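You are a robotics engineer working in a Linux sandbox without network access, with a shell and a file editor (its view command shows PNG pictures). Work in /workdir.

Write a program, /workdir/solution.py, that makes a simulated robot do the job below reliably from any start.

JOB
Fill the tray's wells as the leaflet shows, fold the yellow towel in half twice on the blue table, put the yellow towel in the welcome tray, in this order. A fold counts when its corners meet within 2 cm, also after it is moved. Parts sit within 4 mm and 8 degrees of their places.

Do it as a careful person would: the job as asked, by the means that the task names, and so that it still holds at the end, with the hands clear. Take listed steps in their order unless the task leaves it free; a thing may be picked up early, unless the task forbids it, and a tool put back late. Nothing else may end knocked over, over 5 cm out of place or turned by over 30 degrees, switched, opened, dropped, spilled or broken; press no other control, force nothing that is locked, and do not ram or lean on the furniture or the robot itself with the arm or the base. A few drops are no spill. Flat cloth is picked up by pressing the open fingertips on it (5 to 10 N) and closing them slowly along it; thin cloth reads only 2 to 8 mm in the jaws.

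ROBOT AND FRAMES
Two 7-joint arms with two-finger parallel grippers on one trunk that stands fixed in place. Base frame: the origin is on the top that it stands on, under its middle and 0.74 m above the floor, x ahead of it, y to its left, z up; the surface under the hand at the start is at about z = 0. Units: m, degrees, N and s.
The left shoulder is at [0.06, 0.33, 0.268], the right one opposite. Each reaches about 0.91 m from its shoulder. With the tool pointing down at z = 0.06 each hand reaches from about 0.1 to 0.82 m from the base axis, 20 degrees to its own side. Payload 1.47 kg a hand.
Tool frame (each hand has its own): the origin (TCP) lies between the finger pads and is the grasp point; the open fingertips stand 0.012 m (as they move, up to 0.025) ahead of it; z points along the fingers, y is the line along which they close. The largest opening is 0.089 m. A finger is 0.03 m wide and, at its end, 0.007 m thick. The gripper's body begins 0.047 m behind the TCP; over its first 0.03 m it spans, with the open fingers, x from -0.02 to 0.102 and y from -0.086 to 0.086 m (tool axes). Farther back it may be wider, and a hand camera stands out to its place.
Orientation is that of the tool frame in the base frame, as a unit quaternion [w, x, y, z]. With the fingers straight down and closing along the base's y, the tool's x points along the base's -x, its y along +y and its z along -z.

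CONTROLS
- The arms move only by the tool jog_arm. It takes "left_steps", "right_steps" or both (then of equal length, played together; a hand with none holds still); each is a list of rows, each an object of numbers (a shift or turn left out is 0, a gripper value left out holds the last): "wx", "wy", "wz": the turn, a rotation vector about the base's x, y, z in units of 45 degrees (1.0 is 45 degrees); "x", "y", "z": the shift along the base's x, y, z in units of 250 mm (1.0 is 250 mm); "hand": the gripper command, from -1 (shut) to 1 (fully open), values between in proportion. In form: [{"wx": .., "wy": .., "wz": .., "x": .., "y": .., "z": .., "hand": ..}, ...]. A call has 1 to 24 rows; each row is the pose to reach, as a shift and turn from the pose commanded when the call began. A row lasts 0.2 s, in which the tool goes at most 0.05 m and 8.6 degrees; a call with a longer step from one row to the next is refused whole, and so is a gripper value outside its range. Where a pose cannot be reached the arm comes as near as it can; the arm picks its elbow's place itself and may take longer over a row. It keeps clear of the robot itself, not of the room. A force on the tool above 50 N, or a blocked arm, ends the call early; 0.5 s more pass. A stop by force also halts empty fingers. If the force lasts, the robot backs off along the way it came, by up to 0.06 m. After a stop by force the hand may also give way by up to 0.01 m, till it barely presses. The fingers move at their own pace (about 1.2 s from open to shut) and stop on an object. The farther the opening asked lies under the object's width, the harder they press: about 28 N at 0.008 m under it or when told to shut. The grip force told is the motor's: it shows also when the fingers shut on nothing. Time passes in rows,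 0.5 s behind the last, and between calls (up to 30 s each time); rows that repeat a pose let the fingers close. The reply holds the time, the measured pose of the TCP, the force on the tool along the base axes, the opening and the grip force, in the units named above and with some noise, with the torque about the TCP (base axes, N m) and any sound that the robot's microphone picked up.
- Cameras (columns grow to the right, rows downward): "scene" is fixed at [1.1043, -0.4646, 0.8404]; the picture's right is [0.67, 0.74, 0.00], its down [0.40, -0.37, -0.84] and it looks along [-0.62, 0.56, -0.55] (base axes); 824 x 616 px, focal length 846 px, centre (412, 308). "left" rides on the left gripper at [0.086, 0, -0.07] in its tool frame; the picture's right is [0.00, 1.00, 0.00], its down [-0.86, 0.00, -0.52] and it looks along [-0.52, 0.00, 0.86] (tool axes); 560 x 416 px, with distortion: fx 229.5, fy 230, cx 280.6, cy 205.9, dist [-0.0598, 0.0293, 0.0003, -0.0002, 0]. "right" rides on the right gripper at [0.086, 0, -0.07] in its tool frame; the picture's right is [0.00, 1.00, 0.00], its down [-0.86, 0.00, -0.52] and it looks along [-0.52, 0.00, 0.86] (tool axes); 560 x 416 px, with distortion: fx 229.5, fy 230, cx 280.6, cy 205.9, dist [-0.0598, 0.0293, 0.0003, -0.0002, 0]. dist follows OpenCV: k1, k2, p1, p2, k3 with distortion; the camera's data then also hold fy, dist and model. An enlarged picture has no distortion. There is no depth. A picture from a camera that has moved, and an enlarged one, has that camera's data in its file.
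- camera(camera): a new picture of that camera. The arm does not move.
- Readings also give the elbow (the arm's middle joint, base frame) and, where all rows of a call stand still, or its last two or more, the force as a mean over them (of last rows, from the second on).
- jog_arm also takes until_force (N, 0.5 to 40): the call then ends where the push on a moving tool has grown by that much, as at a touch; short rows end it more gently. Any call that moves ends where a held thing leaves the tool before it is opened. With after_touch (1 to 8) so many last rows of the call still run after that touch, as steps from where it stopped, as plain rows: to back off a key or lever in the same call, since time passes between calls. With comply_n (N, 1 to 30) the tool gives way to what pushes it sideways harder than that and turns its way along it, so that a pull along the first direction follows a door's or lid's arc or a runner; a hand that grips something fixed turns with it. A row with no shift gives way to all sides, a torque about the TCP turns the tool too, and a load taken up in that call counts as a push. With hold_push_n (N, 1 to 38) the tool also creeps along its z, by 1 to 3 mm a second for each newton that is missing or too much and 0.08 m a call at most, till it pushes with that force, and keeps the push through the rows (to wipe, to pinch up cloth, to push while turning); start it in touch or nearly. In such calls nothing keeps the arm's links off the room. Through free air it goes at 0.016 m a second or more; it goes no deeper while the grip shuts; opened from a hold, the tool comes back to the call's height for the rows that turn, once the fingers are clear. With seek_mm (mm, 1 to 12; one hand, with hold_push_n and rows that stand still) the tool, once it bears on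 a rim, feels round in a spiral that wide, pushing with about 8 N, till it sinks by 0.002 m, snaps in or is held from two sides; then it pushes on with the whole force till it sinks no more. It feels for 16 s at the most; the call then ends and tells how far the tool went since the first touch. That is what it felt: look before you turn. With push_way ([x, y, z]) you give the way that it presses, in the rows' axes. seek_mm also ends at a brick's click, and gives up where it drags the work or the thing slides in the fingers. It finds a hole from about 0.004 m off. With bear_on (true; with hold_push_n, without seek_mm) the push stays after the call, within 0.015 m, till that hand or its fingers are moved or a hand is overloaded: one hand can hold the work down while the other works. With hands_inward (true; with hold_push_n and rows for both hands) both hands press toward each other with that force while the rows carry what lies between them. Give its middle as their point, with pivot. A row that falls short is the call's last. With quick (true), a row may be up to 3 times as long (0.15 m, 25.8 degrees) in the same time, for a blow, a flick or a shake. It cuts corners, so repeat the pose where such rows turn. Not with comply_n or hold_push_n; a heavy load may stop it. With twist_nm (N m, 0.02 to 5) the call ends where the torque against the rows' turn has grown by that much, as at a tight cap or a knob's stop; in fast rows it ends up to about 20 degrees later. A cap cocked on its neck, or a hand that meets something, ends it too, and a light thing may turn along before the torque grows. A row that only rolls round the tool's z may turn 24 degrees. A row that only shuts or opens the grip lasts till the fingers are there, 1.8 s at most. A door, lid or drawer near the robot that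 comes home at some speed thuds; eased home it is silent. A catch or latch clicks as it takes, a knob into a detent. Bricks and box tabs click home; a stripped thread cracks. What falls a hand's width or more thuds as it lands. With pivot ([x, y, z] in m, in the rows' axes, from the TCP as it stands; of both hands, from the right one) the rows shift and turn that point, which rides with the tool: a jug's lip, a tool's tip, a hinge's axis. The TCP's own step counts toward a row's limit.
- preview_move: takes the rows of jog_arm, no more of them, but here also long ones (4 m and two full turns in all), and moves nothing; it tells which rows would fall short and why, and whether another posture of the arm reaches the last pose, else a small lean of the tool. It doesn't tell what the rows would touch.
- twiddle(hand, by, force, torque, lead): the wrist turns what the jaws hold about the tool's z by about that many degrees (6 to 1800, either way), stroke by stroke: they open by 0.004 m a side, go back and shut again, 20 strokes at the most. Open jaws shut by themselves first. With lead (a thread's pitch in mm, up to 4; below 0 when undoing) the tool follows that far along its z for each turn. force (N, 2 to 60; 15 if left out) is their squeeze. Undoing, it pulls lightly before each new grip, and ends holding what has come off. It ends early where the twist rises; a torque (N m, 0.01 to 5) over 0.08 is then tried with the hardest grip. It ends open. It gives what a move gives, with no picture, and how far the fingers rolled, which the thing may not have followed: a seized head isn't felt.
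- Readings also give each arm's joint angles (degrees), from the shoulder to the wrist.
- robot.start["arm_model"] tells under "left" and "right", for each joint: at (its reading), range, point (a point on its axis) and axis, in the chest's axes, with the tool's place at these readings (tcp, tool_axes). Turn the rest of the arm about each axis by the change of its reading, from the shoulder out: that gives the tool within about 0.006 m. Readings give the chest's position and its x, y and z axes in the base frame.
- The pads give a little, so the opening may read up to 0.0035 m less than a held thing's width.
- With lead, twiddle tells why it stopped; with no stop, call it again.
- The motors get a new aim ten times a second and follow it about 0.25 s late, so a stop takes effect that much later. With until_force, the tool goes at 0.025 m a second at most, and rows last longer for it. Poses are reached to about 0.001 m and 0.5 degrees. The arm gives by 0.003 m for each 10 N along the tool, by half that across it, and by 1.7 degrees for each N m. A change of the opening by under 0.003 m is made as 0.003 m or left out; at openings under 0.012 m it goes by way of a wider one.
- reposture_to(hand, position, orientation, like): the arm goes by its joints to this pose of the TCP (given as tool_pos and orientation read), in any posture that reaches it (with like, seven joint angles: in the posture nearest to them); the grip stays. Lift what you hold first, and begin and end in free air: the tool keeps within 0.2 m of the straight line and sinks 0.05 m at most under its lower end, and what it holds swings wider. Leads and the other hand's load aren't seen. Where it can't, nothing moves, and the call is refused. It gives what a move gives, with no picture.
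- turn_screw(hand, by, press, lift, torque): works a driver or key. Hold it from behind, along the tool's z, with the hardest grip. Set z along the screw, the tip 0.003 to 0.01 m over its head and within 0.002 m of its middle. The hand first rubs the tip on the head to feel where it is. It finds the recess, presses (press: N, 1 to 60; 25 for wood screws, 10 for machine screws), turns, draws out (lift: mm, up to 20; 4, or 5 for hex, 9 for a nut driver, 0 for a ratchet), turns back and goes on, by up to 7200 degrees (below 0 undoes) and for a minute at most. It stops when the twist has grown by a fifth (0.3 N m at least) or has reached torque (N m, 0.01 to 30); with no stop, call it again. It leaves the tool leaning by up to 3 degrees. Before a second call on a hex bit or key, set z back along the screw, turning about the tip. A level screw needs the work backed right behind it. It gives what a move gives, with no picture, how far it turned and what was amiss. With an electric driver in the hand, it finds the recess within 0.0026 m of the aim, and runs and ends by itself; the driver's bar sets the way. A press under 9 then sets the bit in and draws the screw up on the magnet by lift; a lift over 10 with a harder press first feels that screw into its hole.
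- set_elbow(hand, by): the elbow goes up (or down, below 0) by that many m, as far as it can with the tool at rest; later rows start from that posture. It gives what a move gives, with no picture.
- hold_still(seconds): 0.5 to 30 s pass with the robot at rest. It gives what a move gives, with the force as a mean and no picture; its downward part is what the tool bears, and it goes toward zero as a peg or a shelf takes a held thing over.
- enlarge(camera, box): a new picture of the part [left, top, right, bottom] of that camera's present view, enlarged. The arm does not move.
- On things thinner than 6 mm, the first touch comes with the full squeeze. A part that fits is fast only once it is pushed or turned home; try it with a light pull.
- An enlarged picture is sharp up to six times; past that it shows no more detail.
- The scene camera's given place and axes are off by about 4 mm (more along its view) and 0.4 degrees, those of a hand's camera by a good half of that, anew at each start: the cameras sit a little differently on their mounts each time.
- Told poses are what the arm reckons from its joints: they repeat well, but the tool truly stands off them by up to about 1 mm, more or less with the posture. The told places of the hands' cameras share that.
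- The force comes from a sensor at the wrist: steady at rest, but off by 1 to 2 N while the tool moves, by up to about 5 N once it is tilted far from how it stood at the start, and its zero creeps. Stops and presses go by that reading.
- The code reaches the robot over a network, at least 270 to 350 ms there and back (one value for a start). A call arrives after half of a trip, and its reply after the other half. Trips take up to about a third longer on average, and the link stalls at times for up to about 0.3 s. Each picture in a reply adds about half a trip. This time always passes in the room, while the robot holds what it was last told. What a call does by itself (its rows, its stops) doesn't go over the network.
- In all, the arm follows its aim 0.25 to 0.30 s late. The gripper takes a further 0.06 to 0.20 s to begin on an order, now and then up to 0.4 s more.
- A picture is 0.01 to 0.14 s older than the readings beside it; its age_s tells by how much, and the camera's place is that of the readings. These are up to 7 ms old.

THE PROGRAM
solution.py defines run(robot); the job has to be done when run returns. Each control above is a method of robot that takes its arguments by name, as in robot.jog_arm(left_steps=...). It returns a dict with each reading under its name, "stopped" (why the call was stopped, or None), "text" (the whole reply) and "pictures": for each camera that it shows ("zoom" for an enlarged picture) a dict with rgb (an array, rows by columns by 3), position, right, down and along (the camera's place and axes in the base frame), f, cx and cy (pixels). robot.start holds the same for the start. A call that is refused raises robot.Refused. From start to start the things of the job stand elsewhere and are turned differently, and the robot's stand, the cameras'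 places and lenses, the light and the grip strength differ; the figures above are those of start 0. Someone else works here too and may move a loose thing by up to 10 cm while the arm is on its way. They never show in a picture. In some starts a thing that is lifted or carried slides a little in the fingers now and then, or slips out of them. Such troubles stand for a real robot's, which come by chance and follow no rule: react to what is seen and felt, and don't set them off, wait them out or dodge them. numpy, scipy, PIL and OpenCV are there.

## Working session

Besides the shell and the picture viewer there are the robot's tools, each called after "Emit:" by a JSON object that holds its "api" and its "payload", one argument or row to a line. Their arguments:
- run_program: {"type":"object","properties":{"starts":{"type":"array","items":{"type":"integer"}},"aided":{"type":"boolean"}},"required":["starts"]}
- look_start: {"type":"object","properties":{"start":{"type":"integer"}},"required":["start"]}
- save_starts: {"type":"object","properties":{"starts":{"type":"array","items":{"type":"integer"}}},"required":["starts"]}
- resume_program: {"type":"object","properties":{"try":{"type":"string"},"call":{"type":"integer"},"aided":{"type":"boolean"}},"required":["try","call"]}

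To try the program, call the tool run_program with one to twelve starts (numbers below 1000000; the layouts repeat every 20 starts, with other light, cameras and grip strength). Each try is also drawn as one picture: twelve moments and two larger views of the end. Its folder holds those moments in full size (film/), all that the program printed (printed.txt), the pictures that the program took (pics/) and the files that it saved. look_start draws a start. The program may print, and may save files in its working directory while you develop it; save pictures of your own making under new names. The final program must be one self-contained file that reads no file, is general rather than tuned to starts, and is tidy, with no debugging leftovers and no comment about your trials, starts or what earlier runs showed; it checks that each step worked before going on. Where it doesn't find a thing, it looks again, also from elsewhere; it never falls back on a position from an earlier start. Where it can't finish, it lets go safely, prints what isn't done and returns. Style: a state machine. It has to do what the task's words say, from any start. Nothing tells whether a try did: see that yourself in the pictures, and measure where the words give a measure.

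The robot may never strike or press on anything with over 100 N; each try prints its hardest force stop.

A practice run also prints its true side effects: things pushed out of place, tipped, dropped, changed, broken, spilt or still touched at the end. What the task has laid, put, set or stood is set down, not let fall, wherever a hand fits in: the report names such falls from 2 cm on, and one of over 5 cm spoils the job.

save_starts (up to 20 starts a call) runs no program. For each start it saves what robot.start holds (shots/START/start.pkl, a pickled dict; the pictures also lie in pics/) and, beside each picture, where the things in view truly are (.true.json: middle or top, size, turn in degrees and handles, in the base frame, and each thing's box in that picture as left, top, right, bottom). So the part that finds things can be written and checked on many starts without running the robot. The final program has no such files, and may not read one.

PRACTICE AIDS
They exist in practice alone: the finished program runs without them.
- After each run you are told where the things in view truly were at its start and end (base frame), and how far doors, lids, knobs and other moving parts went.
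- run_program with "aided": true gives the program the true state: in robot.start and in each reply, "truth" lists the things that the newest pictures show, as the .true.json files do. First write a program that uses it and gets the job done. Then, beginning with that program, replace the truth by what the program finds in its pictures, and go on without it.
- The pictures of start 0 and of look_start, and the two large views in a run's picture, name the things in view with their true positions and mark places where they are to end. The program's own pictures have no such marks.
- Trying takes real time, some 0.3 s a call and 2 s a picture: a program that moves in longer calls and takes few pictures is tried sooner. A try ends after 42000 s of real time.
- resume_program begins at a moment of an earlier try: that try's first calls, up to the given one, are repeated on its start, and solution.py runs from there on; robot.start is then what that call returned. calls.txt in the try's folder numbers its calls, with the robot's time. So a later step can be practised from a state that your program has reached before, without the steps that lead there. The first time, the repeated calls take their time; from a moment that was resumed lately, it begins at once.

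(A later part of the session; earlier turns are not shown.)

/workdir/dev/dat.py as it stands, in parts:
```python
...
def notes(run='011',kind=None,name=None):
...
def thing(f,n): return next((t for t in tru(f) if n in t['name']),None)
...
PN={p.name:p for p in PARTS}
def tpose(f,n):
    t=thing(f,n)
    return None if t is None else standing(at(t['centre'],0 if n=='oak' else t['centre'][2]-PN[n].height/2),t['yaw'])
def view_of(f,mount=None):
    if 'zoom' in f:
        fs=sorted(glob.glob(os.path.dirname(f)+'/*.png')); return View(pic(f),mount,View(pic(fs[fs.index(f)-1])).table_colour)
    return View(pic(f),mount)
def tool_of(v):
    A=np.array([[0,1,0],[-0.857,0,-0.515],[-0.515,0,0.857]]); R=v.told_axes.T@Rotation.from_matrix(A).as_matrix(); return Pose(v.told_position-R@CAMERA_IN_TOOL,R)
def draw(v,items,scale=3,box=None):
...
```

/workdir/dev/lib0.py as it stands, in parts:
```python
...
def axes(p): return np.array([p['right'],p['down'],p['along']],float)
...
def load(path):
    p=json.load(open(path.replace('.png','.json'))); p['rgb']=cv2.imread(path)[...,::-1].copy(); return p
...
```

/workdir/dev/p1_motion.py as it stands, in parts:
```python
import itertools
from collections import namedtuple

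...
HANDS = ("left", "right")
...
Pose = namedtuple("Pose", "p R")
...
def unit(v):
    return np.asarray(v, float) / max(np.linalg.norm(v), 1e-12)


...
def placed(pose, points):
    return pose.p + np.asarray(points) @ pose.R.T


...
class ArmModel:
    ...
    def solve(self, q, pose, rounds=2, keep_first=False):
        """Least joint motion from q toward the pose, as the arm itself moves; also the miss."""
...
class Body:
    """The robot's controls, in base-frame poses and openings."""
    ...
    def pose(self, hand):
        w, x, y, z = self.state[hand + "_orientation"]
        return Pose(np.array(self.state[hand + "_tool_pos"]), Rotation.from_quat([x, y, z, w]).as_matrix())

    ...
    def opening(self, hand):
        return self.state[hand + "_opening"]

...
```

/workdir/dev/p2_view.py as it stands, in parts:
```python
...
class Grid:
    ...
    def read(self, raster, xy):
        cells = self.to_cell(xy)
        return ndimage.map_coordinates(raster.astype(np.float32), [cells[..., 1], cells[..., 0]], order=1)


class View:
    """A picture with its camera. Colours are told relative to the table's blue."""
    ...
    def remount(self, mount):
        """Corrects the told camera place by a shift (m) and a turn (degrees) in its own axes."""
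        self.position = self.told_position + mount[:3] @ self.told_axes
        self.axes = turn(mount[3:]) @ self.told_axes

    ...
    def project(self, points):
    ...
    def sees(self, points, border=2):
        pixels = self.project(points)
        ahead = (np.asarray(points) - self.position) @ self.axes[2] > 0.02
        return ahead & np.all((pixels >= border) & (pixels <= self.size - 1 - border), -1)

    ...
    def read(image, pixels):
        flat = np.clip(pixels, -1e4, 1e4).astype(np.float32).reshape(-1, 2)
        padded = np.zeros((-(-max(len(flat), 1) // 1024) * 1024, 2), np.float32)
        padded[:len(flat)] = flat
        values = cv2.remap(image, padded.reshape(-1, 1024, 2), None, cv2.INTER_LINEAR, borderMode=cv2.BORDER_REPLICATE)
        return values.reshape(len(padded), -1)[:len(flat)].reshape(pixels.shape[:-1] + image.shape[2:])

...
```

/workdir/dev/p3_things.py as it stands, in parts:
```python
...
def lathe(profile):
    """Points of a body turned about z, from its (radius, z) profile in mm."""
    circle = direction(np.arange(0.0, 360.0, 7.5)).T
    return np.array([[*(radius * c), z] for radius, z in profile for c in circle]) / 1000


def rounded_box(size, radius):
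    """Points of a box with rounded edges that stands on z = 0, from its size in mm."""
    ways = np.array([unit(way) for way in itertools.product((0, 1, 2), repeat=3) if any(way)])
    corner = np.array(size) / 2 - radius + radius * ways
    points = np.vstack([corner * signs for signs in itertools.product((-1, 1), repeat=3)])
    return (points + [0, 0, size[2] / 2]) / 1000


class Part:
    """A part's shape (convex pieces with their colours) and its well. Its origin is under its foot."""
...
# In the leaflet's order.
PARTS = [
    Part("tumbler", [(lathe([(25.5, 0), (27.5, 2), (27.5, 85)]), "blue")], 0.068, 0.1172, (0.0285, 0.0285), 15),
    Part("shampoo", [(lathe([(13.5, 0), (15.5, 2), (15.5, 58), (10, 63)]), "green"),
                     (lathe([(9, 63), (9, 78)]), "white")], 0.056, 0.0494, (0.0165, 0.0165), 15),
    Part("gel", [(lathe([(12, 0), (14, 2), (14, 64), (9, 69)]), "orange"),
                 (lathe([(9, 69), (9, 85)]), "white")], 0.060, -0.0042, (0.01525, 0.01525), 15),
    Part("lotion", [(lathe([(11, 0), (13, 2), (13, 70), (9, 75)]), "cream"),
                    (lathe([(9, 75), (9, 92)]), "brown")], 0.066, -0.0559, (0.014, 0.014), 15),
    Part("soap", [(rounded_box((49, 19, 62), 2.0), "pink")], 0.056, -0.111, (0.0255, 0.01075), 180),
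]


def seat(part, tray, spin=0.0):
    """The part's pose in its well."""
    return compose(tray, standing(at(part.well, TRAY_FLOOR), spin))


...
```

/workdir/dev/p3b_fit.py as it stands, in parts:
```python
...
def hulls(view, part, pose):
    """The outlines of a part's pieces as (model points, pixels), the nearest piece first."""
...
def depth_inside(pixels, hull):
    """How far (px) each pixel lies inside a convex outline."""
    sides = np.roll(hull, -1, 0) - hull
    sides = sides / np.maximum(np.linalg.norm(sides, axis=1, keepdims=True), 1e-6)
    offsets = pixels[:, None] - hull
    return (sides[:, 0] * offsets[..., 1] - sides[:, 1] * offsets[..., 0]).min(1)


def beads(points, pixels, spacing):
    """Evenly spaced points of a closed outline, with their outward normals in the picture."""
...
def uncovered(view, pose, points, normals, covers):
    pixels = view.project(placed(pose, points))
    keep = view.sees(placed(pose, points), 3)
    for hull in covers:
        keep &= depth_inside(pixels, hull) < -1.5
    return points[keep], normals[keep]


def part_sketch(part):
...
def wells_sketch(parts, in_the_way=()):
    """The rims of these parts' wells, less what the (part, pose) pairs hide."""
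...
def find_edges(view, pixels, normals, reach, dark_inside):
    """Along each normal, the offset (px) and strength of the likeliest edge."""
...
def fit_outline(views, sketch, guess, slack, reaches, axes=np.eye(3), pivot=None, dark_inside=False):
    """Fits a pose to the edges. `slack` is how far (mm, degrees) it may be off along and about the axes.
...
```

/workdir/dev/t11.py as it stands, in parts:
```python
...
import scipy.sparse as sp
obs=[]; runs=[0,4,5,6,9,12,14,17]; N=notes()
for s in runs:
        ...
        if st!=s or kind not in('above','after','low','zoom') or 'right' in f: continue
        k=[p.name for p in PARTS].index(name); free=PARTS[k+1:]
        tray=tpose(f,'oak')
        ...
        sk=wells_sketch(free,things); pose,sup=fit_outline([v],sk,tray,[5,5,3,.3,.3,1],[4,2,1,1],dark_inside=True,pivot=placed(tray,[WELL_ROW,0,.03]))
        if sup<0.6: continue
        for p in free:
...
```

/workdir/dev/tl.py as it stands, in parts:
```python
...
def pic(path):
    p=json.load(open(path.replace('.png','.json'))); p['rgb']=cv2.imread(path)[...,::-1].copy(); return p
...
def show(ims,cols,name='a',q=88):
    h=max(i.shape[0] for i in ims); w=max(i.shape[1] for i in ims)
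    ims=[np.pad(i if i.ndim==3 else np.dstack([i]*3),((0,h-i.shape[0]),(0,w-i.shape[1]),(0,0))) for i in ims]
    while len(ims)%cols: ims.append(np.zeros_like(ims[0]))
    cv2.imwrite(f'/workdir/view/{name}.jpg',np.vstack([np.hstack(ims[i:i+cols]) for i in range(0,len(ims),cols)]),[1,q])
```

View /workdir/view/a.jpg

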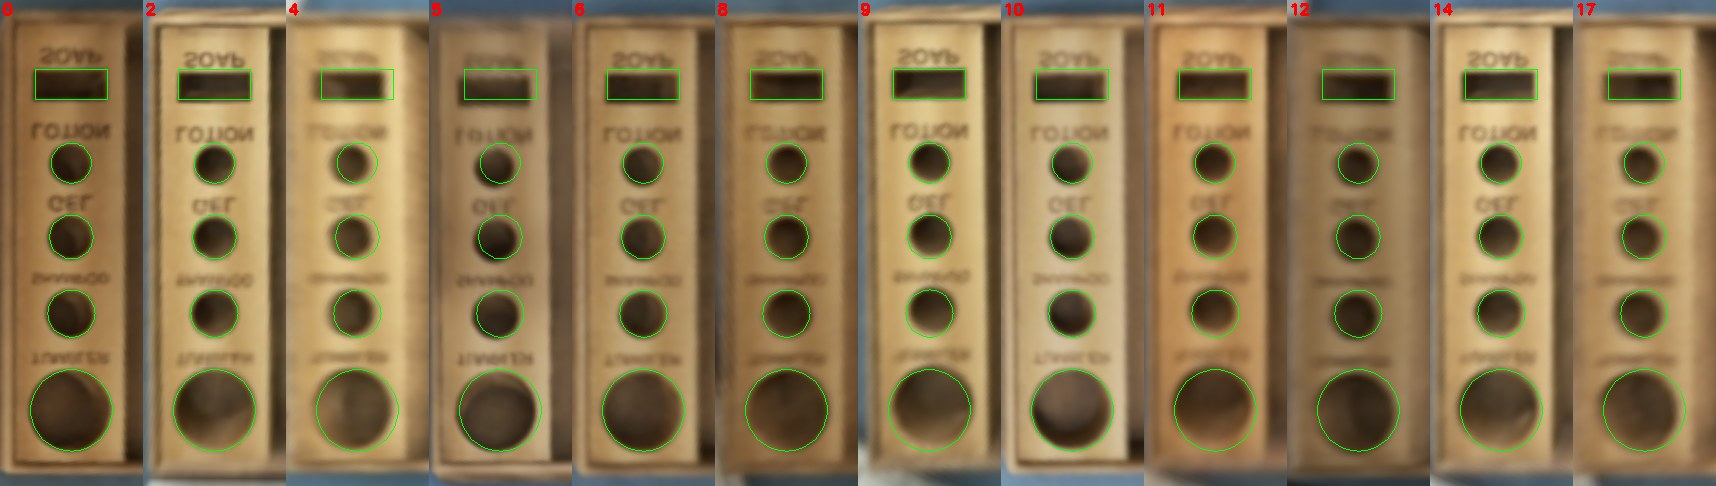

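```bash
cd /workdir/dev; python3 - <<'E'
s=open('p3_things.py').read()
s=s.replace("0.1172, (0.0285","0.1155, (0.0285").replace("0.0494, (0.0165","0.0486, (0.0165").replace("-0.0042, (0.01525, 0.01525)","-0.0044, (0.015, 0.015)").replace("-0.0559,","-0.0554,").replace("-0.111, (0.0255, 0.01075)","-0.1095, (0.0255, 0.0105)")
open('p3_things.py','w').write(s)
s=open('t11.py').read()
s=s.replace("free=PARTS[k+1:]","free=PARTS[k+(kind=='after'):]").replace("runs=[0,4,5,6,9,12,14,17]","runs=[0,2,4,5,6,9,11,12,14,17]")
s=s.replace("        if sup<0.6: continue","        if sup<0.6: print('low',s,kind,name,round(sup,2),end='; '); continue")
open('t11.py','w').write(s)
E
time python3 t11.py
```

```text
low 4 above tumbler 0.2; low 4 low tumbler 0.19; low 4 zoom tumbler 0.16; low 4 after tumbler 0.13; low 4 above shampoo 0.28; low 4 low shampoo 0.23; low 4 zoom shampoo 0.34; low 4 after shampoo 0.33; low 4 above gel 0.31; low 4 low gel 0.25; low 4 zoom gel 0.33; low 4 after gel 0.23; low 4 above lotion 0.42; low 4 low lotion 0.36; low 4 zoom lotion 0.27; low 4 after lotion 0.45; low 4 above soap 0.44; low 4 low soap 0.39; low 4 zoom soap 0.5; low 17 zoom soap 0.38; 147 318
dy [ 0.1247  0.1157  0.111   0.0772 -0.3758] dx [ 0.12    0.063  -0.0113 -0.0659 -0.1296] dr [-0.0391 -0.0045  0.2216  0.0226  0.1092  0.0736]
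[[-0.58 -1.61  3.05  0.29  0.27  0.14]
 [ 1.49 -1.13 -1.16  0.2   0.28  0.12]
 [ 0.    0.    0.    0.    0.    0.  ]
 [ 2.92 -0.19 -1.57  0.55  0.01  0.33]
 [ 0.18 -1.67 -0.12  0.3   0.37  0.16]
 [-0.4  -1.16  0.99  0.4   0.04  0.31]
 [-0.92  1.81 -6.19 -0.19  0.26  0.06]
 [ 2.27 -1.16  0.97  0.01 -0.08 -0.04]
 [-2.15 -1.07 -3.22  0.12  0.01  0.13]
 [ 1.47 -3.07 -0.54  0.04  0.36 -0.12]]
T std [0.3447 0.283  0.0771 0.0983] 0.15963867588863592
real	1m41.403s
user	1m40.473s
sys	0m1.711s
```

```bash
cd /workdir/dev; python3 - <<'E'
from dat import *
ims=[]
for s,kind,n in ((4,'zoom','shampoo'),(4,'zoom','soap'),(17,'zoom','soap'),(11,'zoom','gel')):
    f=[x for x in notes(kind=kind,name=n) if x[0]==s][0][3]; v=view_of(f); t=tpose(f,'oak'); k=list(PN).index(n)
    things=[(p,tpose(f,p.name)) for p in PARTS if tpose(f,p.name) is not None]
    sk=wells_sketch(PARTS[k:],things); pose,sup=fit_outline([v],sk,t,[5,5,3,.3,.3,1],[4,2,1,1],dark_inside=True,pivot=placed(t,[WELL_ROW,0,.03]))
    print(v.table_colour,sup,pose.p-t.p)
    ims.append(draw(v,[(sk,pose),(part_sketch(PN[n]),tpose(f,n))],1.5,np.array([130,0,430,330])))
show(ims,4)
E
```

```text
[ 73.7767  96.8143 109.2838] 0.3361700773239136 [ 0.0014  0.0007 -0.0005]
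[ 89.6824 115.1794 133.6259] 0.4969428777694702 [-0.0004  0.0014  0.0006]
[125.7554 154.9699 177.9089] 0.3787497580051422 [-0.0002  0.0012  0.0022]
[104.0063 123.9982 137.6801] 0.9777777791023254 [-0.0029 -0.0011 -0.0063]
```

View /workdir/view/a.jpg

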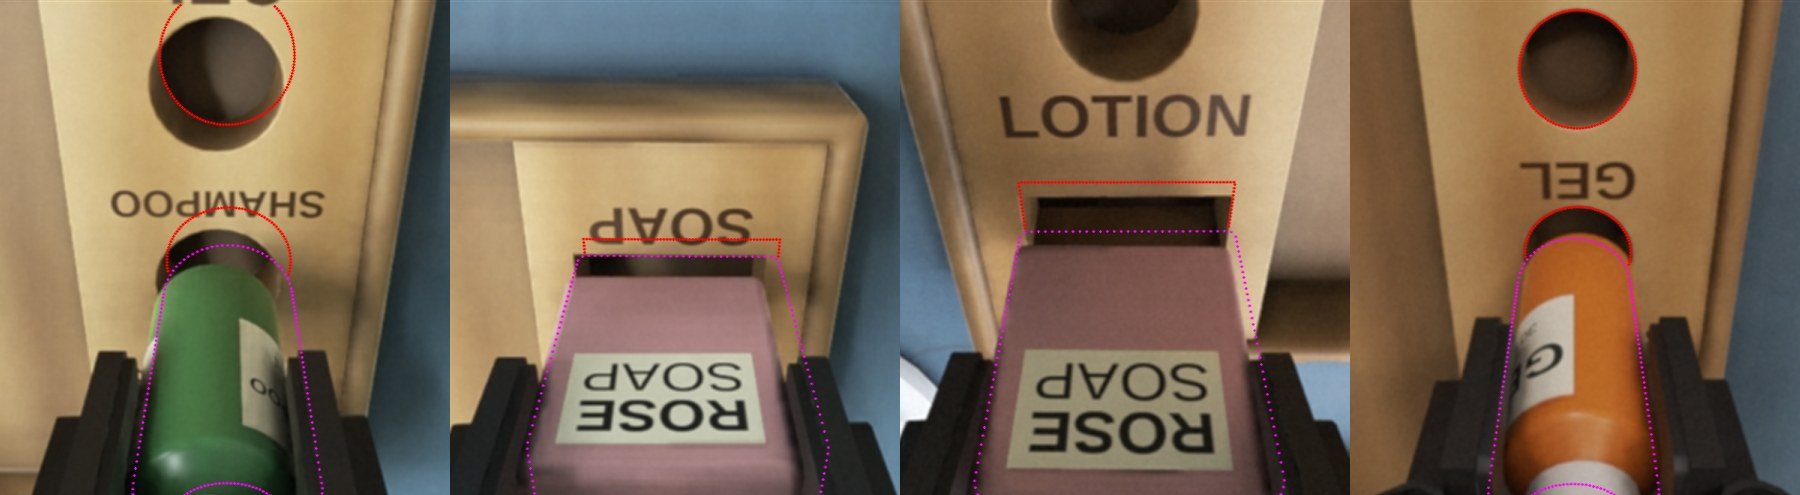

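```bash
cd /workdir/dev; python3 - <<'E'
from dat import *
M=pickle.load(open('mounts.pkl','rb')); ims=[]
def box(x,y0,y1,z0,z1): return np.array(list(itertools.product((-x,x),(y0,y1),(z0,z1))))
for s in (9,14):
    f=[x for x in sorted(glob.glob(f'/workdir/runs/011_start{s}/pics/*left.png')) if '000' not in os.path.basename(x)][-1]
    v=View(pic(f),M[s]); tool=tool_of(v); v.rgb=255*(v.rgb/255)**0.5
    for sd in (-1,1):
        P=Part('f',[(box(.011,sd*.0445,sd*.0515,-.025,.012),'k')],0,0,(0,0),15)
        ims.append(draw(v,[(part_sketch(P),tool)],3.3,np.array([280+sd*125-70,225,280+sd*125+70,385])))
show(ims,4)
E
```

```text
(no output)
```

View /workdir/view/a.jpg

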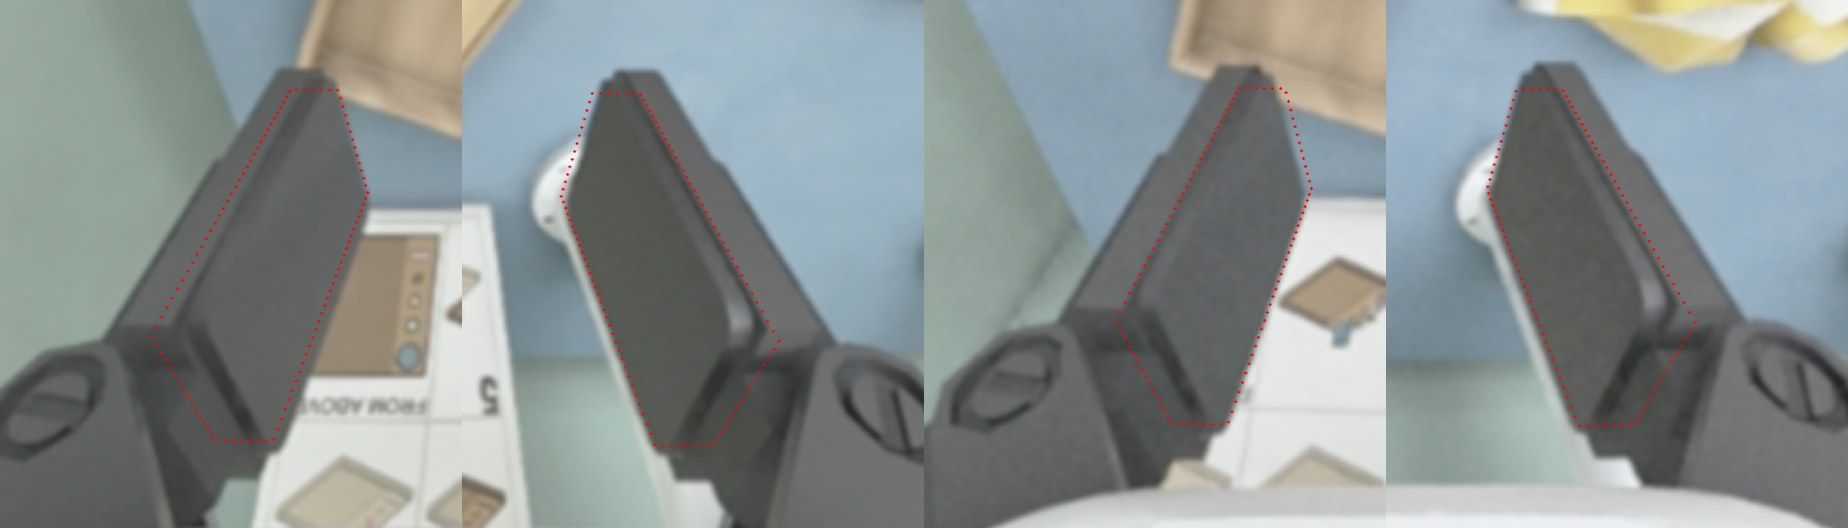

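```bash
cd /workdir/dev; cat >> p3b_fit.py <<'E'


# The outline of an open fingertip as its hand's camera sees it: x, y beyond the pad's face, z (tool frame).
FINGERTIP = np.array([[0.015, 0.007, 0.002], [0.015, 0.007, 0.012], [0.015, 0.002, 0.012],
                      [0.0135, 0.0, 0.0115], [-0.0135, 0.0, 0.0115], [-0.0135, 0.0, -0.02]])


def find_mount(view, tool, opening):
    """How far a hand's camera sits off its told place, from where it sees the open fingertips."""
    def sketch(view, pose):
        found = []
        for side in (1, -1):
            corners = ((FINGERTIP + [0.0, opening / 2, 0.0]) * [1, side, 1])[::side]
            for a, b in zip(corners, corners[1:]):
                ends = view.project(placed(pose, [a, b]))
                count = int(np.linalg.norm(ends[1] - ends[0]) / 1.5)
                normal = unit(ends[1] - ends[0])[::-1] * [-1, 1]
                found += [(point, normal) for point in np.linspace(a, b, count + 2)[1:-1]]
        return tuple(map(np.array, zip(*found)))

    fits = [fit_outline([view], sketch, Pose(tool.p + tool.R @ start, tool.R), [4, 4, 4, 0.01, 0.01, 0.01],
                        (5, 3, 2, 1, 1), dark_inside=True)
            for start in ([0.0, 0.0, 0.0], [0.004, 0.0, 0.002], [-0.004, 0.0, -0.002])]
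    seen, support = max(fits, key=lambda fit: fit[1])
    return view.told_axes @ (tool.p - seen.p), support
E
cat > t12.py <<'E'
from dat import *
import p3b_fit
M=pickle.load(open('mounts.pkl','rb'))
for s in M:
    st=pickle.load(open(f'/workdir/shots/{s}/start.pkl','rb')); out=[]
    fs=[x for x in sorted(glob.glob(f'/workdir/runs/011_start{s}/pics/*left.png'))]
    for f in (fs[0],fs[1],fs[2],fs[-1]):
        v=View(pic(f)); tool=tool_of(v); m,sup=find_mount(v,tool,0.0889); out.append((m*1000,sup))
    v.remount(M[s]); c=placed(tool,[0,0,0.02]); loc=(c-v.position)@v.axes.T; eq=(c-v.told_position)@v.told_axes.T-loc
    print(s,(eq*1000).round(1),'|',(out[1][0]-eq*1000).round(2),'spread',np.ptp([o[0] for o in out],axis=0).round(2),[round(o[1],2) for o in out])
E
python3 t12.py
```

```text
0 [-1.1 -1.   2.9] | [0.06 0.67 0.34] spread [0.02 0.01 0.05] [0.88, 0.87, 0.8, 0.86]
2 [ 0.9 -0.7 -1.3] | [ 0.66 -0.37 -0.38] spread [0.52 0.6  1.43] [0.87, 0.86, 0.58, 0.84]
4 [0. 0. 0.] | [ 2.59 -4.74 -3.19] spread [1.81 1.57 4.76] [0.87, 0.82, 0.55, 0.8]
5 [ 3.1  1.  -1.8] | [-1.19 -1.45 -3.36] spread [1.25 1.98 5.01] [0.87, 0.61, 0.56, 0.62]
6 [-0.5 -1.  -0.3] | [-0.42  0.13  0.38] spread [0.09 0.09 0.04] [0.87, 0.88, 0.76, 0.88]
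9 [-0.3 -0.3  0.8] | [-0.39 -0.19  0.61] spread [0.04 0.19 0.44] [0.86, 0.85, 0.77, 0.83]
11 [-1.5  1.4 -6.1] | [0.38 0.21 0.45] spread [0.09 0.13 0.33] [0.88, 0.86, 0.61, 0.86]
12 [ 2.4 -1.1  1. ] | [-0.67  1.56  0.88] spread [0.57 0.36 1.45] [0.87, 0.87, 0.55, 0.87]
14 [-2.1 -0.8 -3.3] | [0.53 0.63 1.31] spread [0.09 0.08 0.18] [0.84, 0.86, 0.71, 0.85]
17 [ 0.6 -3.  -0.6] | [ 0.33 -0.42  0.28] spread [0.04 0.16 0.26] [0.87, 0.87, 0.67, 0.87]
```

```bash
cd /workdir/dev; cat > t13.py <<'E'
from dat import *
ims=[]
for s,k in ((5,0),(5,1),(4,2),(12,2)):
    f=sorted(glob.glob(f'/workdir/runs/011_start{s}/pics/*left.png'))[k]
    v=View(pic(f)); tool=tool_of(v); m,sup=find_mount(v,tool,0.0889); v.remount(np.r_[m,0,0,0]); print(m,sup)
    def sk(v,pose): return np.vstack([np.linspace(a,b,12) for sd in(1,-1) for C in [(FINGERTIP+[0,.04445,0])*[1,sd,1]] for a,b in zip(C,C[1:])]),None
    ims.append(draw(v,[(sk,tool)],2.6,np.array([110,220,450,370])))
show(ims,2)
E
python3 t13.py
```

```text
[ 0.0031  0.001  -0.0016] 0.8742856979370117
[ 0.0019 -0.0004 -0.0052] 0.6102955341339111
[ 0.0008 -0.0032  0.0016] 0.5457756519317627
[0.0013 0.0006 0.0032] 0.545569658279419
```

View /workdir/view/a.jpg

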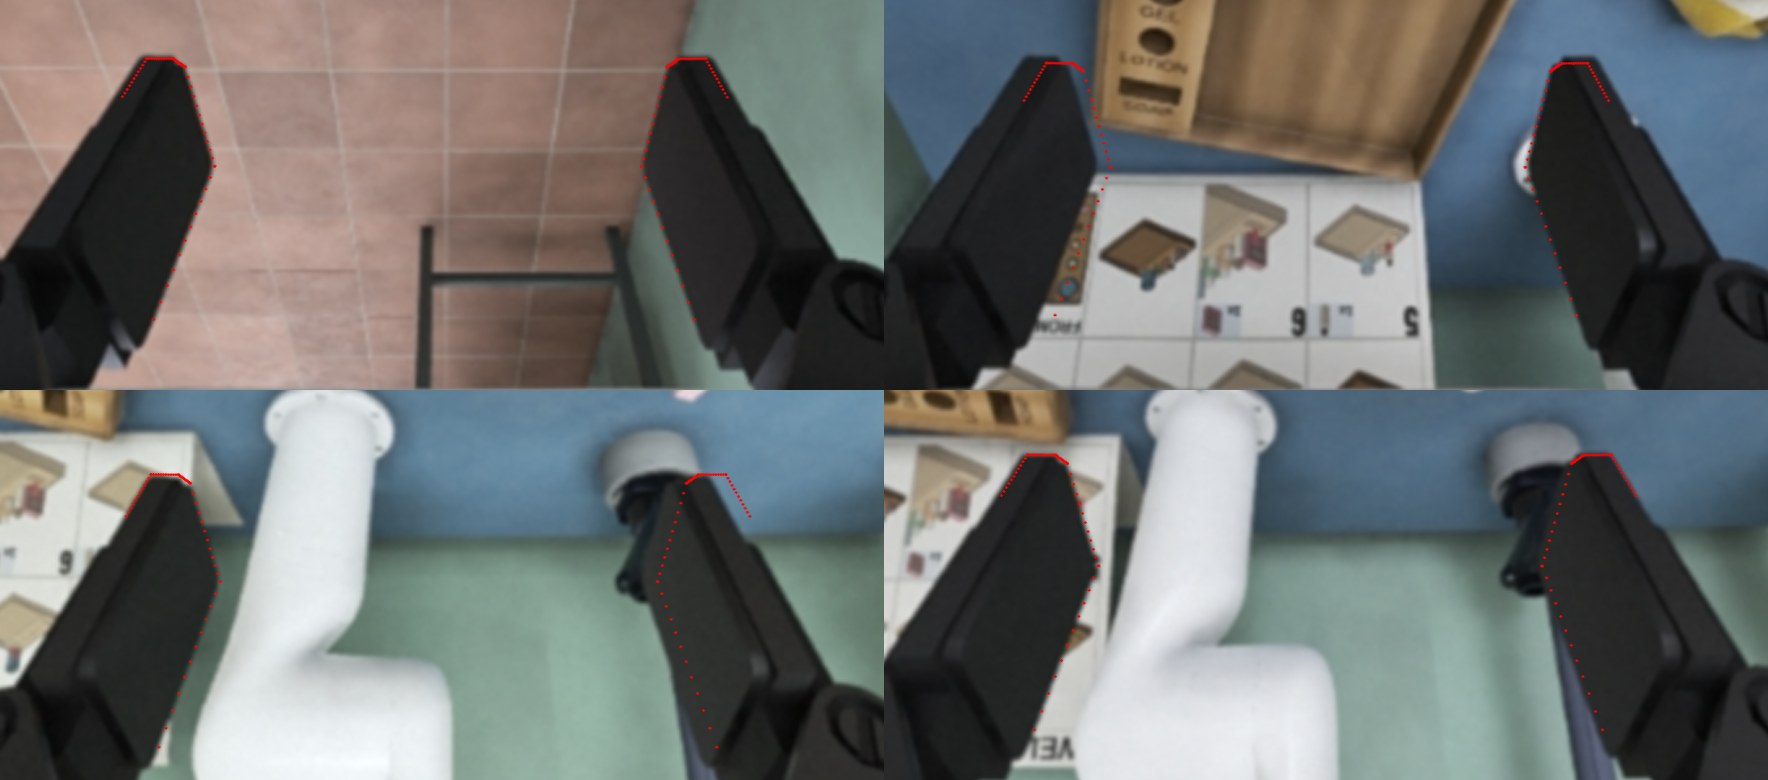

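```bash
cd /workdir/dev; python3 - <<'E'
s=open('p3b_fit.py').read()
s=s.replace("[[0.015, 0.007, 0.002], [0.015, 0.007, 0.012]","[[0.015, 0.0079, 0.002], [0.015, 0.0079, 0.012]")
s=s.replace("    fits = [fit_outline([view], sketch, Pose(tool.p + tool.R @ start","    dimmed = copy.copy(view)\n    dimmed.shades = np.minimum(view.shades, 0.6)\n    fits = [fit_outline([dimmed], sketch, Pose(tool.p + tool.R @ start")
s=s.replace("([0.0, 0.0, 0.0], [0.004, 0.0, 0.002], [-0.004, 0.0, -0.002])]","([0, 0, 0], [0.004, 0, 0], [-0.004, 0, 0], [0, 0.004, 0], [0, -0.004, 0], [0, 0, 0.005], [0, 0, -0.005])]")
open('p3b_fit.py','w').write(s)
s=open('p1_motion.py').read()
s=s.replace("import itertools\n","import copy\nimport itertools\n")
open('p1_motion.py','w').write(s)
E
python3 t12.py; python3 - <<'E'
from dat import *
out={}
for s in range(20):
    st=pickle.load(open(f'/workdir/shots/{s}/start.pkl','rb'))
    class R: start=st
    b=Body(R); row=[]
    for h in HANDS:
        m,sup=find_mount(View(st['pictures'][h]),b.pose(h),b.opening(h)); row+=[*(m*1000).round(1),round(sup,2)]; out[s,h]=np.r_[m,0,0,0]
    print(s,np.array(row),end='; ')
pickle.dump(out,open('mounts2.pkl','wb')); A=np.array(list(out.values()))[:,:3]*1000; print(A.mean(0),A.std(0))
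E
```

```text
0 [-1.1 -1.   2.9] | [-0.01  0.89  1.06] spread [0.17 0.11 0.37] [0.99, 0.99, 0.9, 0.99]
2 [ 0.9 -0.7 -1.3] | [ 0.7  -0.39  0.08] spread [0.17 0.15 0.27] [1.0, 0.96, 0.75, 0.96]
4 [0. 0. 0.] | [ 2.64 -4.76 -2.66] spread [0.23 0.25 0.48] [0.95, 0.97, 0.76, 0.93]
5 [ 3.1  1.  -1.8] | [0.05 0.02 0.69] spread [0.16 0.21 0.21] [1.0, 0.97, 0.78, 0.97]
6 [-0.5 -1.  -0.3] | [-0.52  0.18  1.22] spread [0.32 0.24 0.62] [0.95, 0.92, 0.82, 0.94]
9 [-0.3 -0.3  0.8] | [-0.49 -0.08  1.35] spread [0.29 0.14 0.52] [1.0, 0.96, 0.86, 0.96]
11 [-1.5  1.4 -6.1] | [0.17 0.18 1.32] spread [0.39 0.3  0.58] [0.9, 0.91, 0.66, 0.94]
12 [ 2.4 -1.1  1. ] | [-0.78  1.46  1.7 ] spread [0.37 0.27 0.85] [0.94, 0.91, 0.72, 0.94]
14 [-2.1 -0.8 -3.3] | [0.54 0.93 2.46] spread [0.14 0.35 0.53] [0.96, 0.93, 0.85, 0.97]
17 [ 0.6 -3.  -0.6] | [ 0.33 -0.5   0.84] spread [0.25 0.27 0.63] [0.94, 0.94, 0.74, 0.94]
0 [-0.4  -1.4   4.2   0.99  0.9  -1.    4.1   0.99]; 1 [ 3.5   0.2   4.6   0.99 -0.3  -0.5   3.7   1.  ]; 2 [ 2.4 -2.2 -0.9  1.   1.4 -3.5  2.4  1. ]; 3 [ 3.3 -2.9  5.1  0.9  2.2 -1.   0.1  1. ]; 4 [ 2.4  -5.8  -1.9   0.94  1.9   1.6  -2.    1.  ]; 5 [ 3.   0.7  0.   1.   1.2 -1.8  0.6  1. ]; 6 [-1.1  -1.    1.8   0.93 -0.4  -3.2   2.7   1.  ]; 7 [ 0.1   2.3   0.7   0.93  1.9  -0.4   1.2   1.  ]; 8 [-0.6  -0.7   3.2   0.99 -1.   -0.1   1.9   1.  ]; 9 [-0.4  -1.9   2.5   1.    0.1  -1.4   1.8   0.93]; 10 [-0.7   1.1   2.5   0.86 -1.   -2.1   2.4   0.93]; 11 [-0.6   0.9  -3.9   0.87 -0.   -1.2   1.2   0.99]; 12 [ 1.7  -0.2   3.1   0.94 -1.1  -0.1   0.3   0.99]; 13 [ 0.7  -0.4  -1.3   0.93 -0.6  -2.    2.7   0.94]; 14 [-1.1  -0.5  -0.3   0.96  0.9   0.5   1.3   1.  ]; 15 [ 1.2 -2.7  0.9  1.  -0.1 -0.2 -0.9  1. ]; 16 [ 2.4   0.4   3.4   0.93  2.3  -2.4   2.2   0.99]; 17 [ 0.5  -4.    0.9   0.94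  3.   -1.9   5.3   0.95]; 18 [ 0.6   1.3   2.3   0.95 -1.2  -1.    4.9   1.  ]; 19 [-5.1  -2.3   2.2   0.94 -2.2   0.3  -2.1   0.94]; [ 0.4947 -1.0142  1.5674] [1.711  1.6152 2.1262]
```

```bash
cd /workdir/dev; sed -i 's/(FINGERTIP + \[0.0, opening \/ 2, 0.0\])/(FINGERTIP + [0.0, opening \/ 2 + 0.0004, 0.0])/' p3b_fit.py; cat > t14.py <<'E'
from dat import *
out={}
for s in range(20):
    st=pickle.load(open(f'/workdir/shots/{s}/start.pkl','rb'))
    class R: start=st
    b=Body(R)
    for h in HANDS: out[s,h]=np.r_[find_mount(View(st['pictures'][h]),b.pose(h),b.opening(h))[0],0,0,0]
pickle.dump(out,open('mounts2.pkl','wb')); M=out
def bottle(u): R,rb,z1,rn,z2,rc,H,ct=u; return [(lathe([(R-rb,0),(R-0.3*rb,0.3*rb),(R,rb),(R,z1),(0.3*rn+0.7*R,0.4*z1+0.6*z2),(rn,z2)]),'b'),(lathe([(rc,z2),(rc,H-ct),(rc-ct,H)]),'c')]
def tumbler(u): R0,rb,R1,H,ri,ct=u; return [(lathe([(R0-rb,0),(R0-0.3*rb,0.3*rb),(R0,rb),(R1,H-ct),(R1-ct,H)]),'b'),(lathe([(ri,H)]),'h')]
def soap(u): return [(rounded_box(u[:3],u[3]),'p')]
S={'tumbler':(tumbler,[27,2,27.5,85,25,0.7]),'shampoo':(bottle,[15.5,2,56,10,63,9,78,0.7]),'gel':(bottle,[14,2,62,9,69,9,85,0.7]),'lotion':(bottle,[13,2,68,9,75,8.5,92,0.7]),'soap':(soap,[49,19,62,2])}
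ims=[]
for n,(mk,u0) in S.items():
    u=np.array(u0,float); D=[]
    for s,kind,_,f in notes(name=n):
        if kind in('hover','low','zoom') and s in (0,6,9,12,14,17,5) and 'right' not in f:
            t=thing(f,n)
            if t and t['tilt']<2: D.append([view_of(f,M[s,'left']),tpose(f,n),None,kind])
    for it in range(4):
        part=Part(n,mk(u),0,0,(0,0),15); obs=[]
        for d in D:
            v=d[0]; d[2],sup=fit_outline([v],part_sketch(part),d[1],[1.5,1.5,.7,.3,.3,.5],(2.5,1.5,1)); covers=[]
            for pts,px in hulls(v,part,d[2]):
                k=next(i for i,pc in enumerate(part.pieces) if (pc[0]==pts[0]).all(1).any())
                P,N=uncovered(v,d[2],*beads(pts,px,2.5),covers); covers.append(px)
                if len(P)<3: continue
                q=v.project(placed(d[2],P)); o,g=find_edges(v,q,N,4.0 if it<2 else 2.0,False); obs.append((D.index(d) if 0 else next(i for i,e in enumerate(D) if e is d),k,(q+o[:,None]*N)[g>0.04]))
        def res(u,only=None,ch=np.zeros(3)):
            pcs=mk(u); R=[]
            for i,k,e in obs:
                v,_,pose,_=D[i]; px=v.project(placed(Pose(pose.p+ch/1000,pose.R),pcs[k][0])).astype(np.float32); hull=cv2.convexHull(px,clockwise=False)[:,0]
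                R.append(depth_inside(e,hull.astype(float)))
            return np.concatenate(R)
        r=res(u); idx=np.concatenate([[i]*len(e) for i,k,e in obs]).astype(int)
        Ju=np.stack([(res(u+0.1*e)-r)/0.1 for e in np.eye(len(u))],1); Jp=np.stack([(res(u,ch=0.1*e)-r)/0.1 for e in np.eye(3)],1)
        J=np.zeros((len(r),len(u)+3*len(D))); J[:,:len(u)]=Ju
        for c in range(3): J[np.arange(len(r)),len(u)+3*idx+c]=Jp[:,c]
        w=1/(1+(r/0.7)**2)**2; cur=np.concatenate([u-u0]+[(d[2].p-d[1].p)*1000 for d in D]); pw=np.r_[np.full(len(u),0.3),np.tile([2,2,8],len(D))]
        u=u-np.linalg.solve(J.T@(w[:,None]*J)+np.diag(pw),J.T@(w*r)+pw*cur)[:len(u)]
    print(n,u.round(2),'med',np.median(np.abs(r)).round(2),'dz',np.mean([d[2].p[2]-d[1].p[2] for d in D]).round(4),flush=True)
    part=Part(n,mk(u),0,0,(0,0),15)
    for kind,sc in(('hover',3),('low',1.7)):
        d=[d for d in D if d[3]==kind][2]; ims.append(draw(d[0],[(part_sketch(part),d[2])],sc)[:372,:372])
show(ims[::2]+ims[1::2],5)
E
time python3 t14.py
```

```text
tumbler [27.59  0.05 28.19 84.45 25.7   0.33] med 0.4 dz 0.0002
shampoo [15.36 -0.45 53.36 11.   60.83  9.23 76.99  0.6 ] med 0.36 dz -0.0
gel [14.15 -0.27 60.58  9.01 67.71  9.3  84.14  1.03] med 0.32 dz -0.0001
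lotion [13.15  0.28 67.5   8.52 74.62  8.94 91.09  0.39] med 0.3 dz 0.0
soap [48.23 18.78 61.16  2.22] med 0.21 dz -0.0002
real	0m12.446s
user	0m14.129s
sys	0m0.455s
```

View /workdir/view/a.jpg

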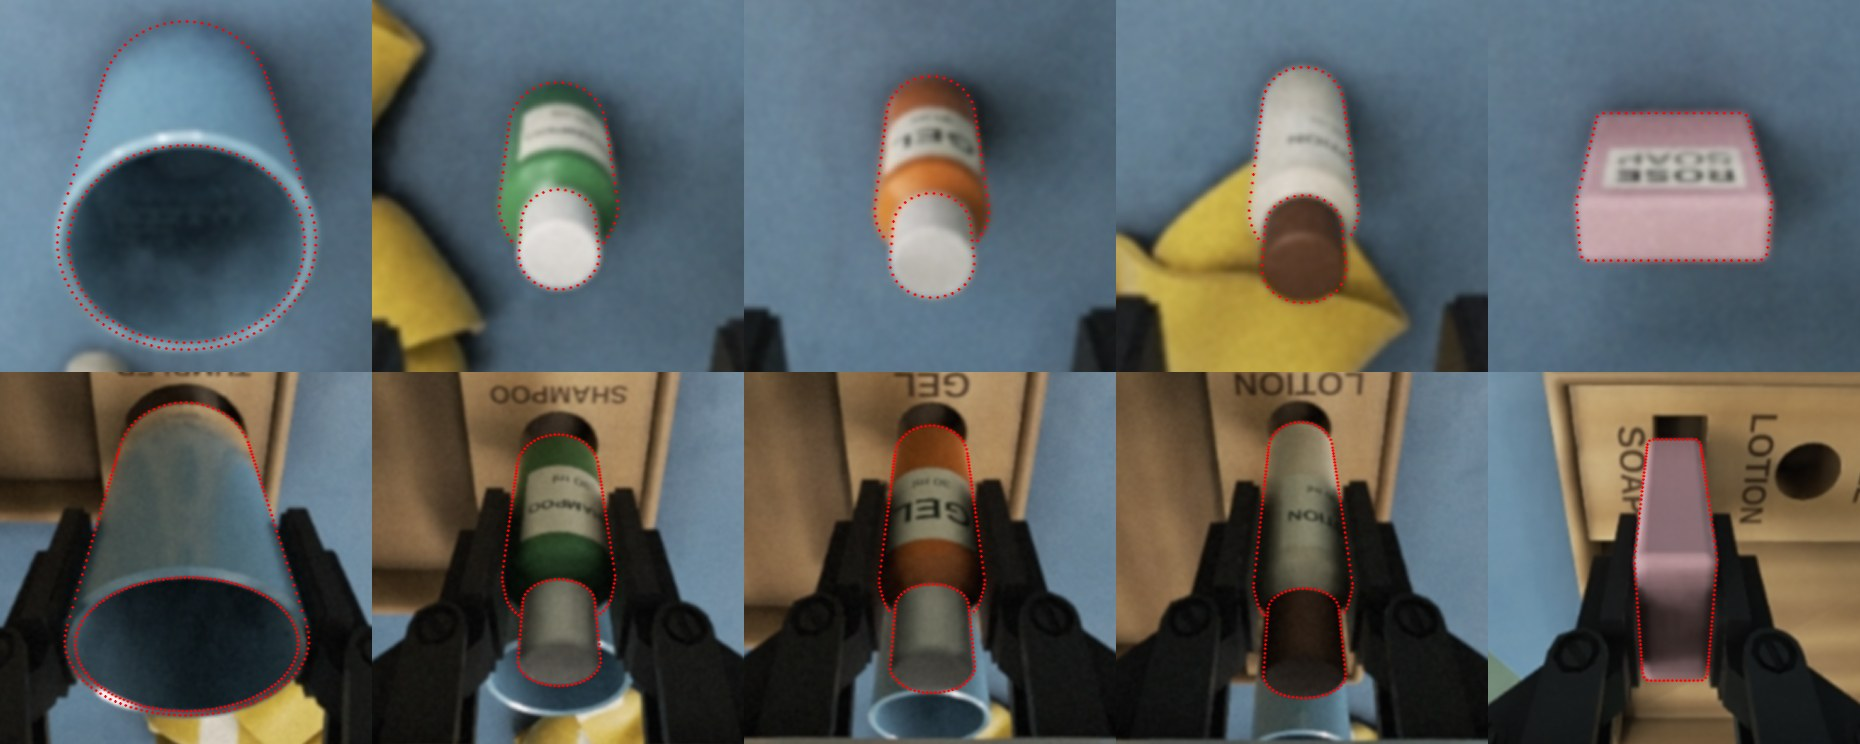

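```bash
cd /workdir/dev; python3 - <<'E'
s=open('p3_things.py').read()
i=s.index("PARTS = ["); j=s.index("def seat(")
s=s[:i]+'''PARTS = [
    Part("tumbler", [(lathe([(27.4, 0), (28.1, 84.6)]), "blue"), (lathe([(25.7, 84.7)]), "hollow")],
         0.062, 0.1156, (0.0285, 0.0285), 15),
    Part("shampoo", bottle(15.4, 53.4, 61.0, 77.2, "green", "white"), 0.054, 0.0487, (0.0165, 0.0165), 15),
    Part("gel", bottle(14.1, 60.6, 67.8, 84.2, "orange", "white"), 0.056, -0.0043, (0.0152, 0.0152), 15),
    Part("lotion", bottle(13.1, 67.5, 74.6, 91.2, "cream", "brown"), 0.060, -0.0553, (0.014, 0.014), 15),
    Part("soap", [(rounded_box((48.4, 18.9, 61.3), 2.2), "pink")], 0.055, -0.1099, (0.0256, 0.0106), 180),
]


'''+s[j:]
s=s.replace('''def rounded_box(''','''def bottle(radius, shoulder, neck, top, colour, cap_colour):
    """A bottle's body and cap, from its measures in mm."""
    body = [(radius, 0.0), (radius, shoulder), (0.7 * radius + 2.9, 0.4 * shoulder + 0.6 * neck), (9.6, neck)]
    return [(lathe(body), colour), (lathe([(9.1, neck), (9.1, top - 0.7), (8.4, top)]), cap_colour)]


def rounded_box(''')
open('p3_things.py','w').write(s)
E
cat >> dat.py <<'E'
MO=pickle.load(open('/workdir/dev/mounts2.pkl','rb'))
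S12=(0,2,4,5,6,8,9,10,11,12,14,17)
def cam_of(f): return 'left' if 'left' in os.path.basename(f) or 'zoom' in f else 'right' if 'right' in os.path.basename(f) else 'scene'
def mview(s,f): return view_of(f,MO.get((s,cam_of(f))))
def survey_files(s): return [x for x in sorted(glob.glob(f'/workdir/runs/011_start{s}/pics/*.png')) if '000' not in os.path.basename(x)][:4]
E
cat > t15.py <<'E'
from dat import *
import collections
C=collections.defaultdict(list); ims=[]
for s in S12:
    for f in survey_files(s)[1:]:
        v=mview(s,f)
        if s in (4,11) : ims.append(cv2.resize(cv2.imread(f),(560,416)))
        for p in PARTS:
            pose=tpose(f,p.name)
            if pose is None or not v.sees(pose.p+[0,0,.04],15): continue
            pose,sup=fit_outline([v],part_sketch(p),pose,[4,4,.3,.1,.1,1],(5,3,2)); cov=np.zeros(v.rgb.shape[:2],np.uint8)
            if sup<0.5: continue
            for pts,px in hulls(v,p,pose):
                col=next(c for P,c in p.pieces if (P==pts[0]).all(1).any()); m=np.zeros_like(cov); cv2.fillConvexPoly(m,px.round().astype(np.int32),1)
                k=cv2.erode(m&~cov,np.ones((5,5),np.uint8))>0; cov|=m; C[col,'scene' in f].append(v.tones[k])
im=np.full((700,1500,3),255,np.uint8); col={'blue':(255,120,0),'hollow':(90,30,0),'green':(0,160,0),'white':(150,150,150),'orange':(0,120,255),'cream':(0,200,200),'brown':(30,50,110),'pink':(200,100,255)}
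for (c,sc),L in sorted(C.items()):
    T=np.vstack(L); print(c,sc,len(L),'warm',np.percentile(T[:,0],[5,50,95]).round(2),'green',np.percentile(T[:,1],[5,50,95]).round(2),'light',np.percentile(T[:,2],[5,50,95]).round(2))
    for t in T[np.random.permutation(len(T))[:900]]:
        cv2.circle(im,(int(200+t[0]*230),int(450-t[1]*700)),1,col[c],-1); cv2.circle(im,(int(950+t[0]*230),int(250-t[2]*230)),1,col[c],-1)
for a in np.arange(-.5,2.1,.5): cv2.putText(im,str(a),(int(200+a*230),690),0,.4,(0,0,0)); cv2.putText(im,str(a),(int(950+a*230),690),0,.4,(0,0,0))
for g in np.arange(-.3,.65,.1): cv2.putText(im,'%.1f'%g,(5,int(450-g*700)),0,.4,(0,0,0))
for g in np.arange(-1.5,1.1,.5): cv2.putText(im,'%.1f'%g,(760,int(250-g*230)),0,.4,(0,0,0))
show(ims,3); show([im],1,'b')
E
python3 t15.py
```

```text
blue False 23 warm [-0.14 -0.06  0.05] green [0.02 0.04 0.06] light [-0.51  0.12  0.4 ]
blue True 10 warm [-0.16 -0.08  0.03] green [0.01 0.04 0.06] light [-0.61  0.12  0.45]
brown False 22 warm [0.92 1.09 1.2 ] green [-0.09 -0.08 -0.04] light [-0.92 -0.39 -0.18]
brown True 8 warm [0.44 1.12 1.2 ] green [-0.09 -0.07 -0.02] light [-0.85 -0.39  0.49]
cream False 22 warm [0.37 0.48 0.54] green [-0.04 -0.02  0.02] light [-0.    0.51  0.71]
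cream True 8 warm [0.42 0.49 0.56] green [-0.04 -0.02  0.02] light [-0.05  0.57  0.73]
green False 21 warm [0.18 0.35 0.47] green [-0.02  0.3   0.46] light [-0.83 -0.08  0.56]
green True 11 warm [0.14 0.35 0.48] green [-0.03  0.26  0.47] light [-0.76 -0.05  0.67]
hollow False 23 warm [-0.22 -0.12 -0.07] green [0.03 0.05 0.08] light [-1.16 -0.65 -0.12]
hollow True 10 warm [-0.22 -0.1  -0.03] green [0.01 0.04 0.09] light [-1.1  -0.54  0.07]
orange False 22 warm [0.44 1.35 1.81] green [-0.07 -0.01  0.1 ] light [-0.64 -0.04  0.58]
orange True 7 warm [0.45 1.43 1.86] green [-0.06  0.    0.1 ] light [-0.7  -0.02  0.65]
pink False 22 warm [0.43 0.53 0.61] green [-0.2  -0.13 -0.03] light [-0.18  0.47  0.62]
pink True 8 warm [0.38 0.53 0.6 ] green [-0.21 -0.14 -0.03] light [-0.    0.51  0.67]
white False 43 warm [0.35 0.41 0.48] green [-0.06 -0.04 -0.03] light [0.38 0.68 0.76]
white True 18 warm [0.31 0.42 0.49] green [-0.07 -0.04 -0.01] light [0.26 0.72 0.8 ]
```

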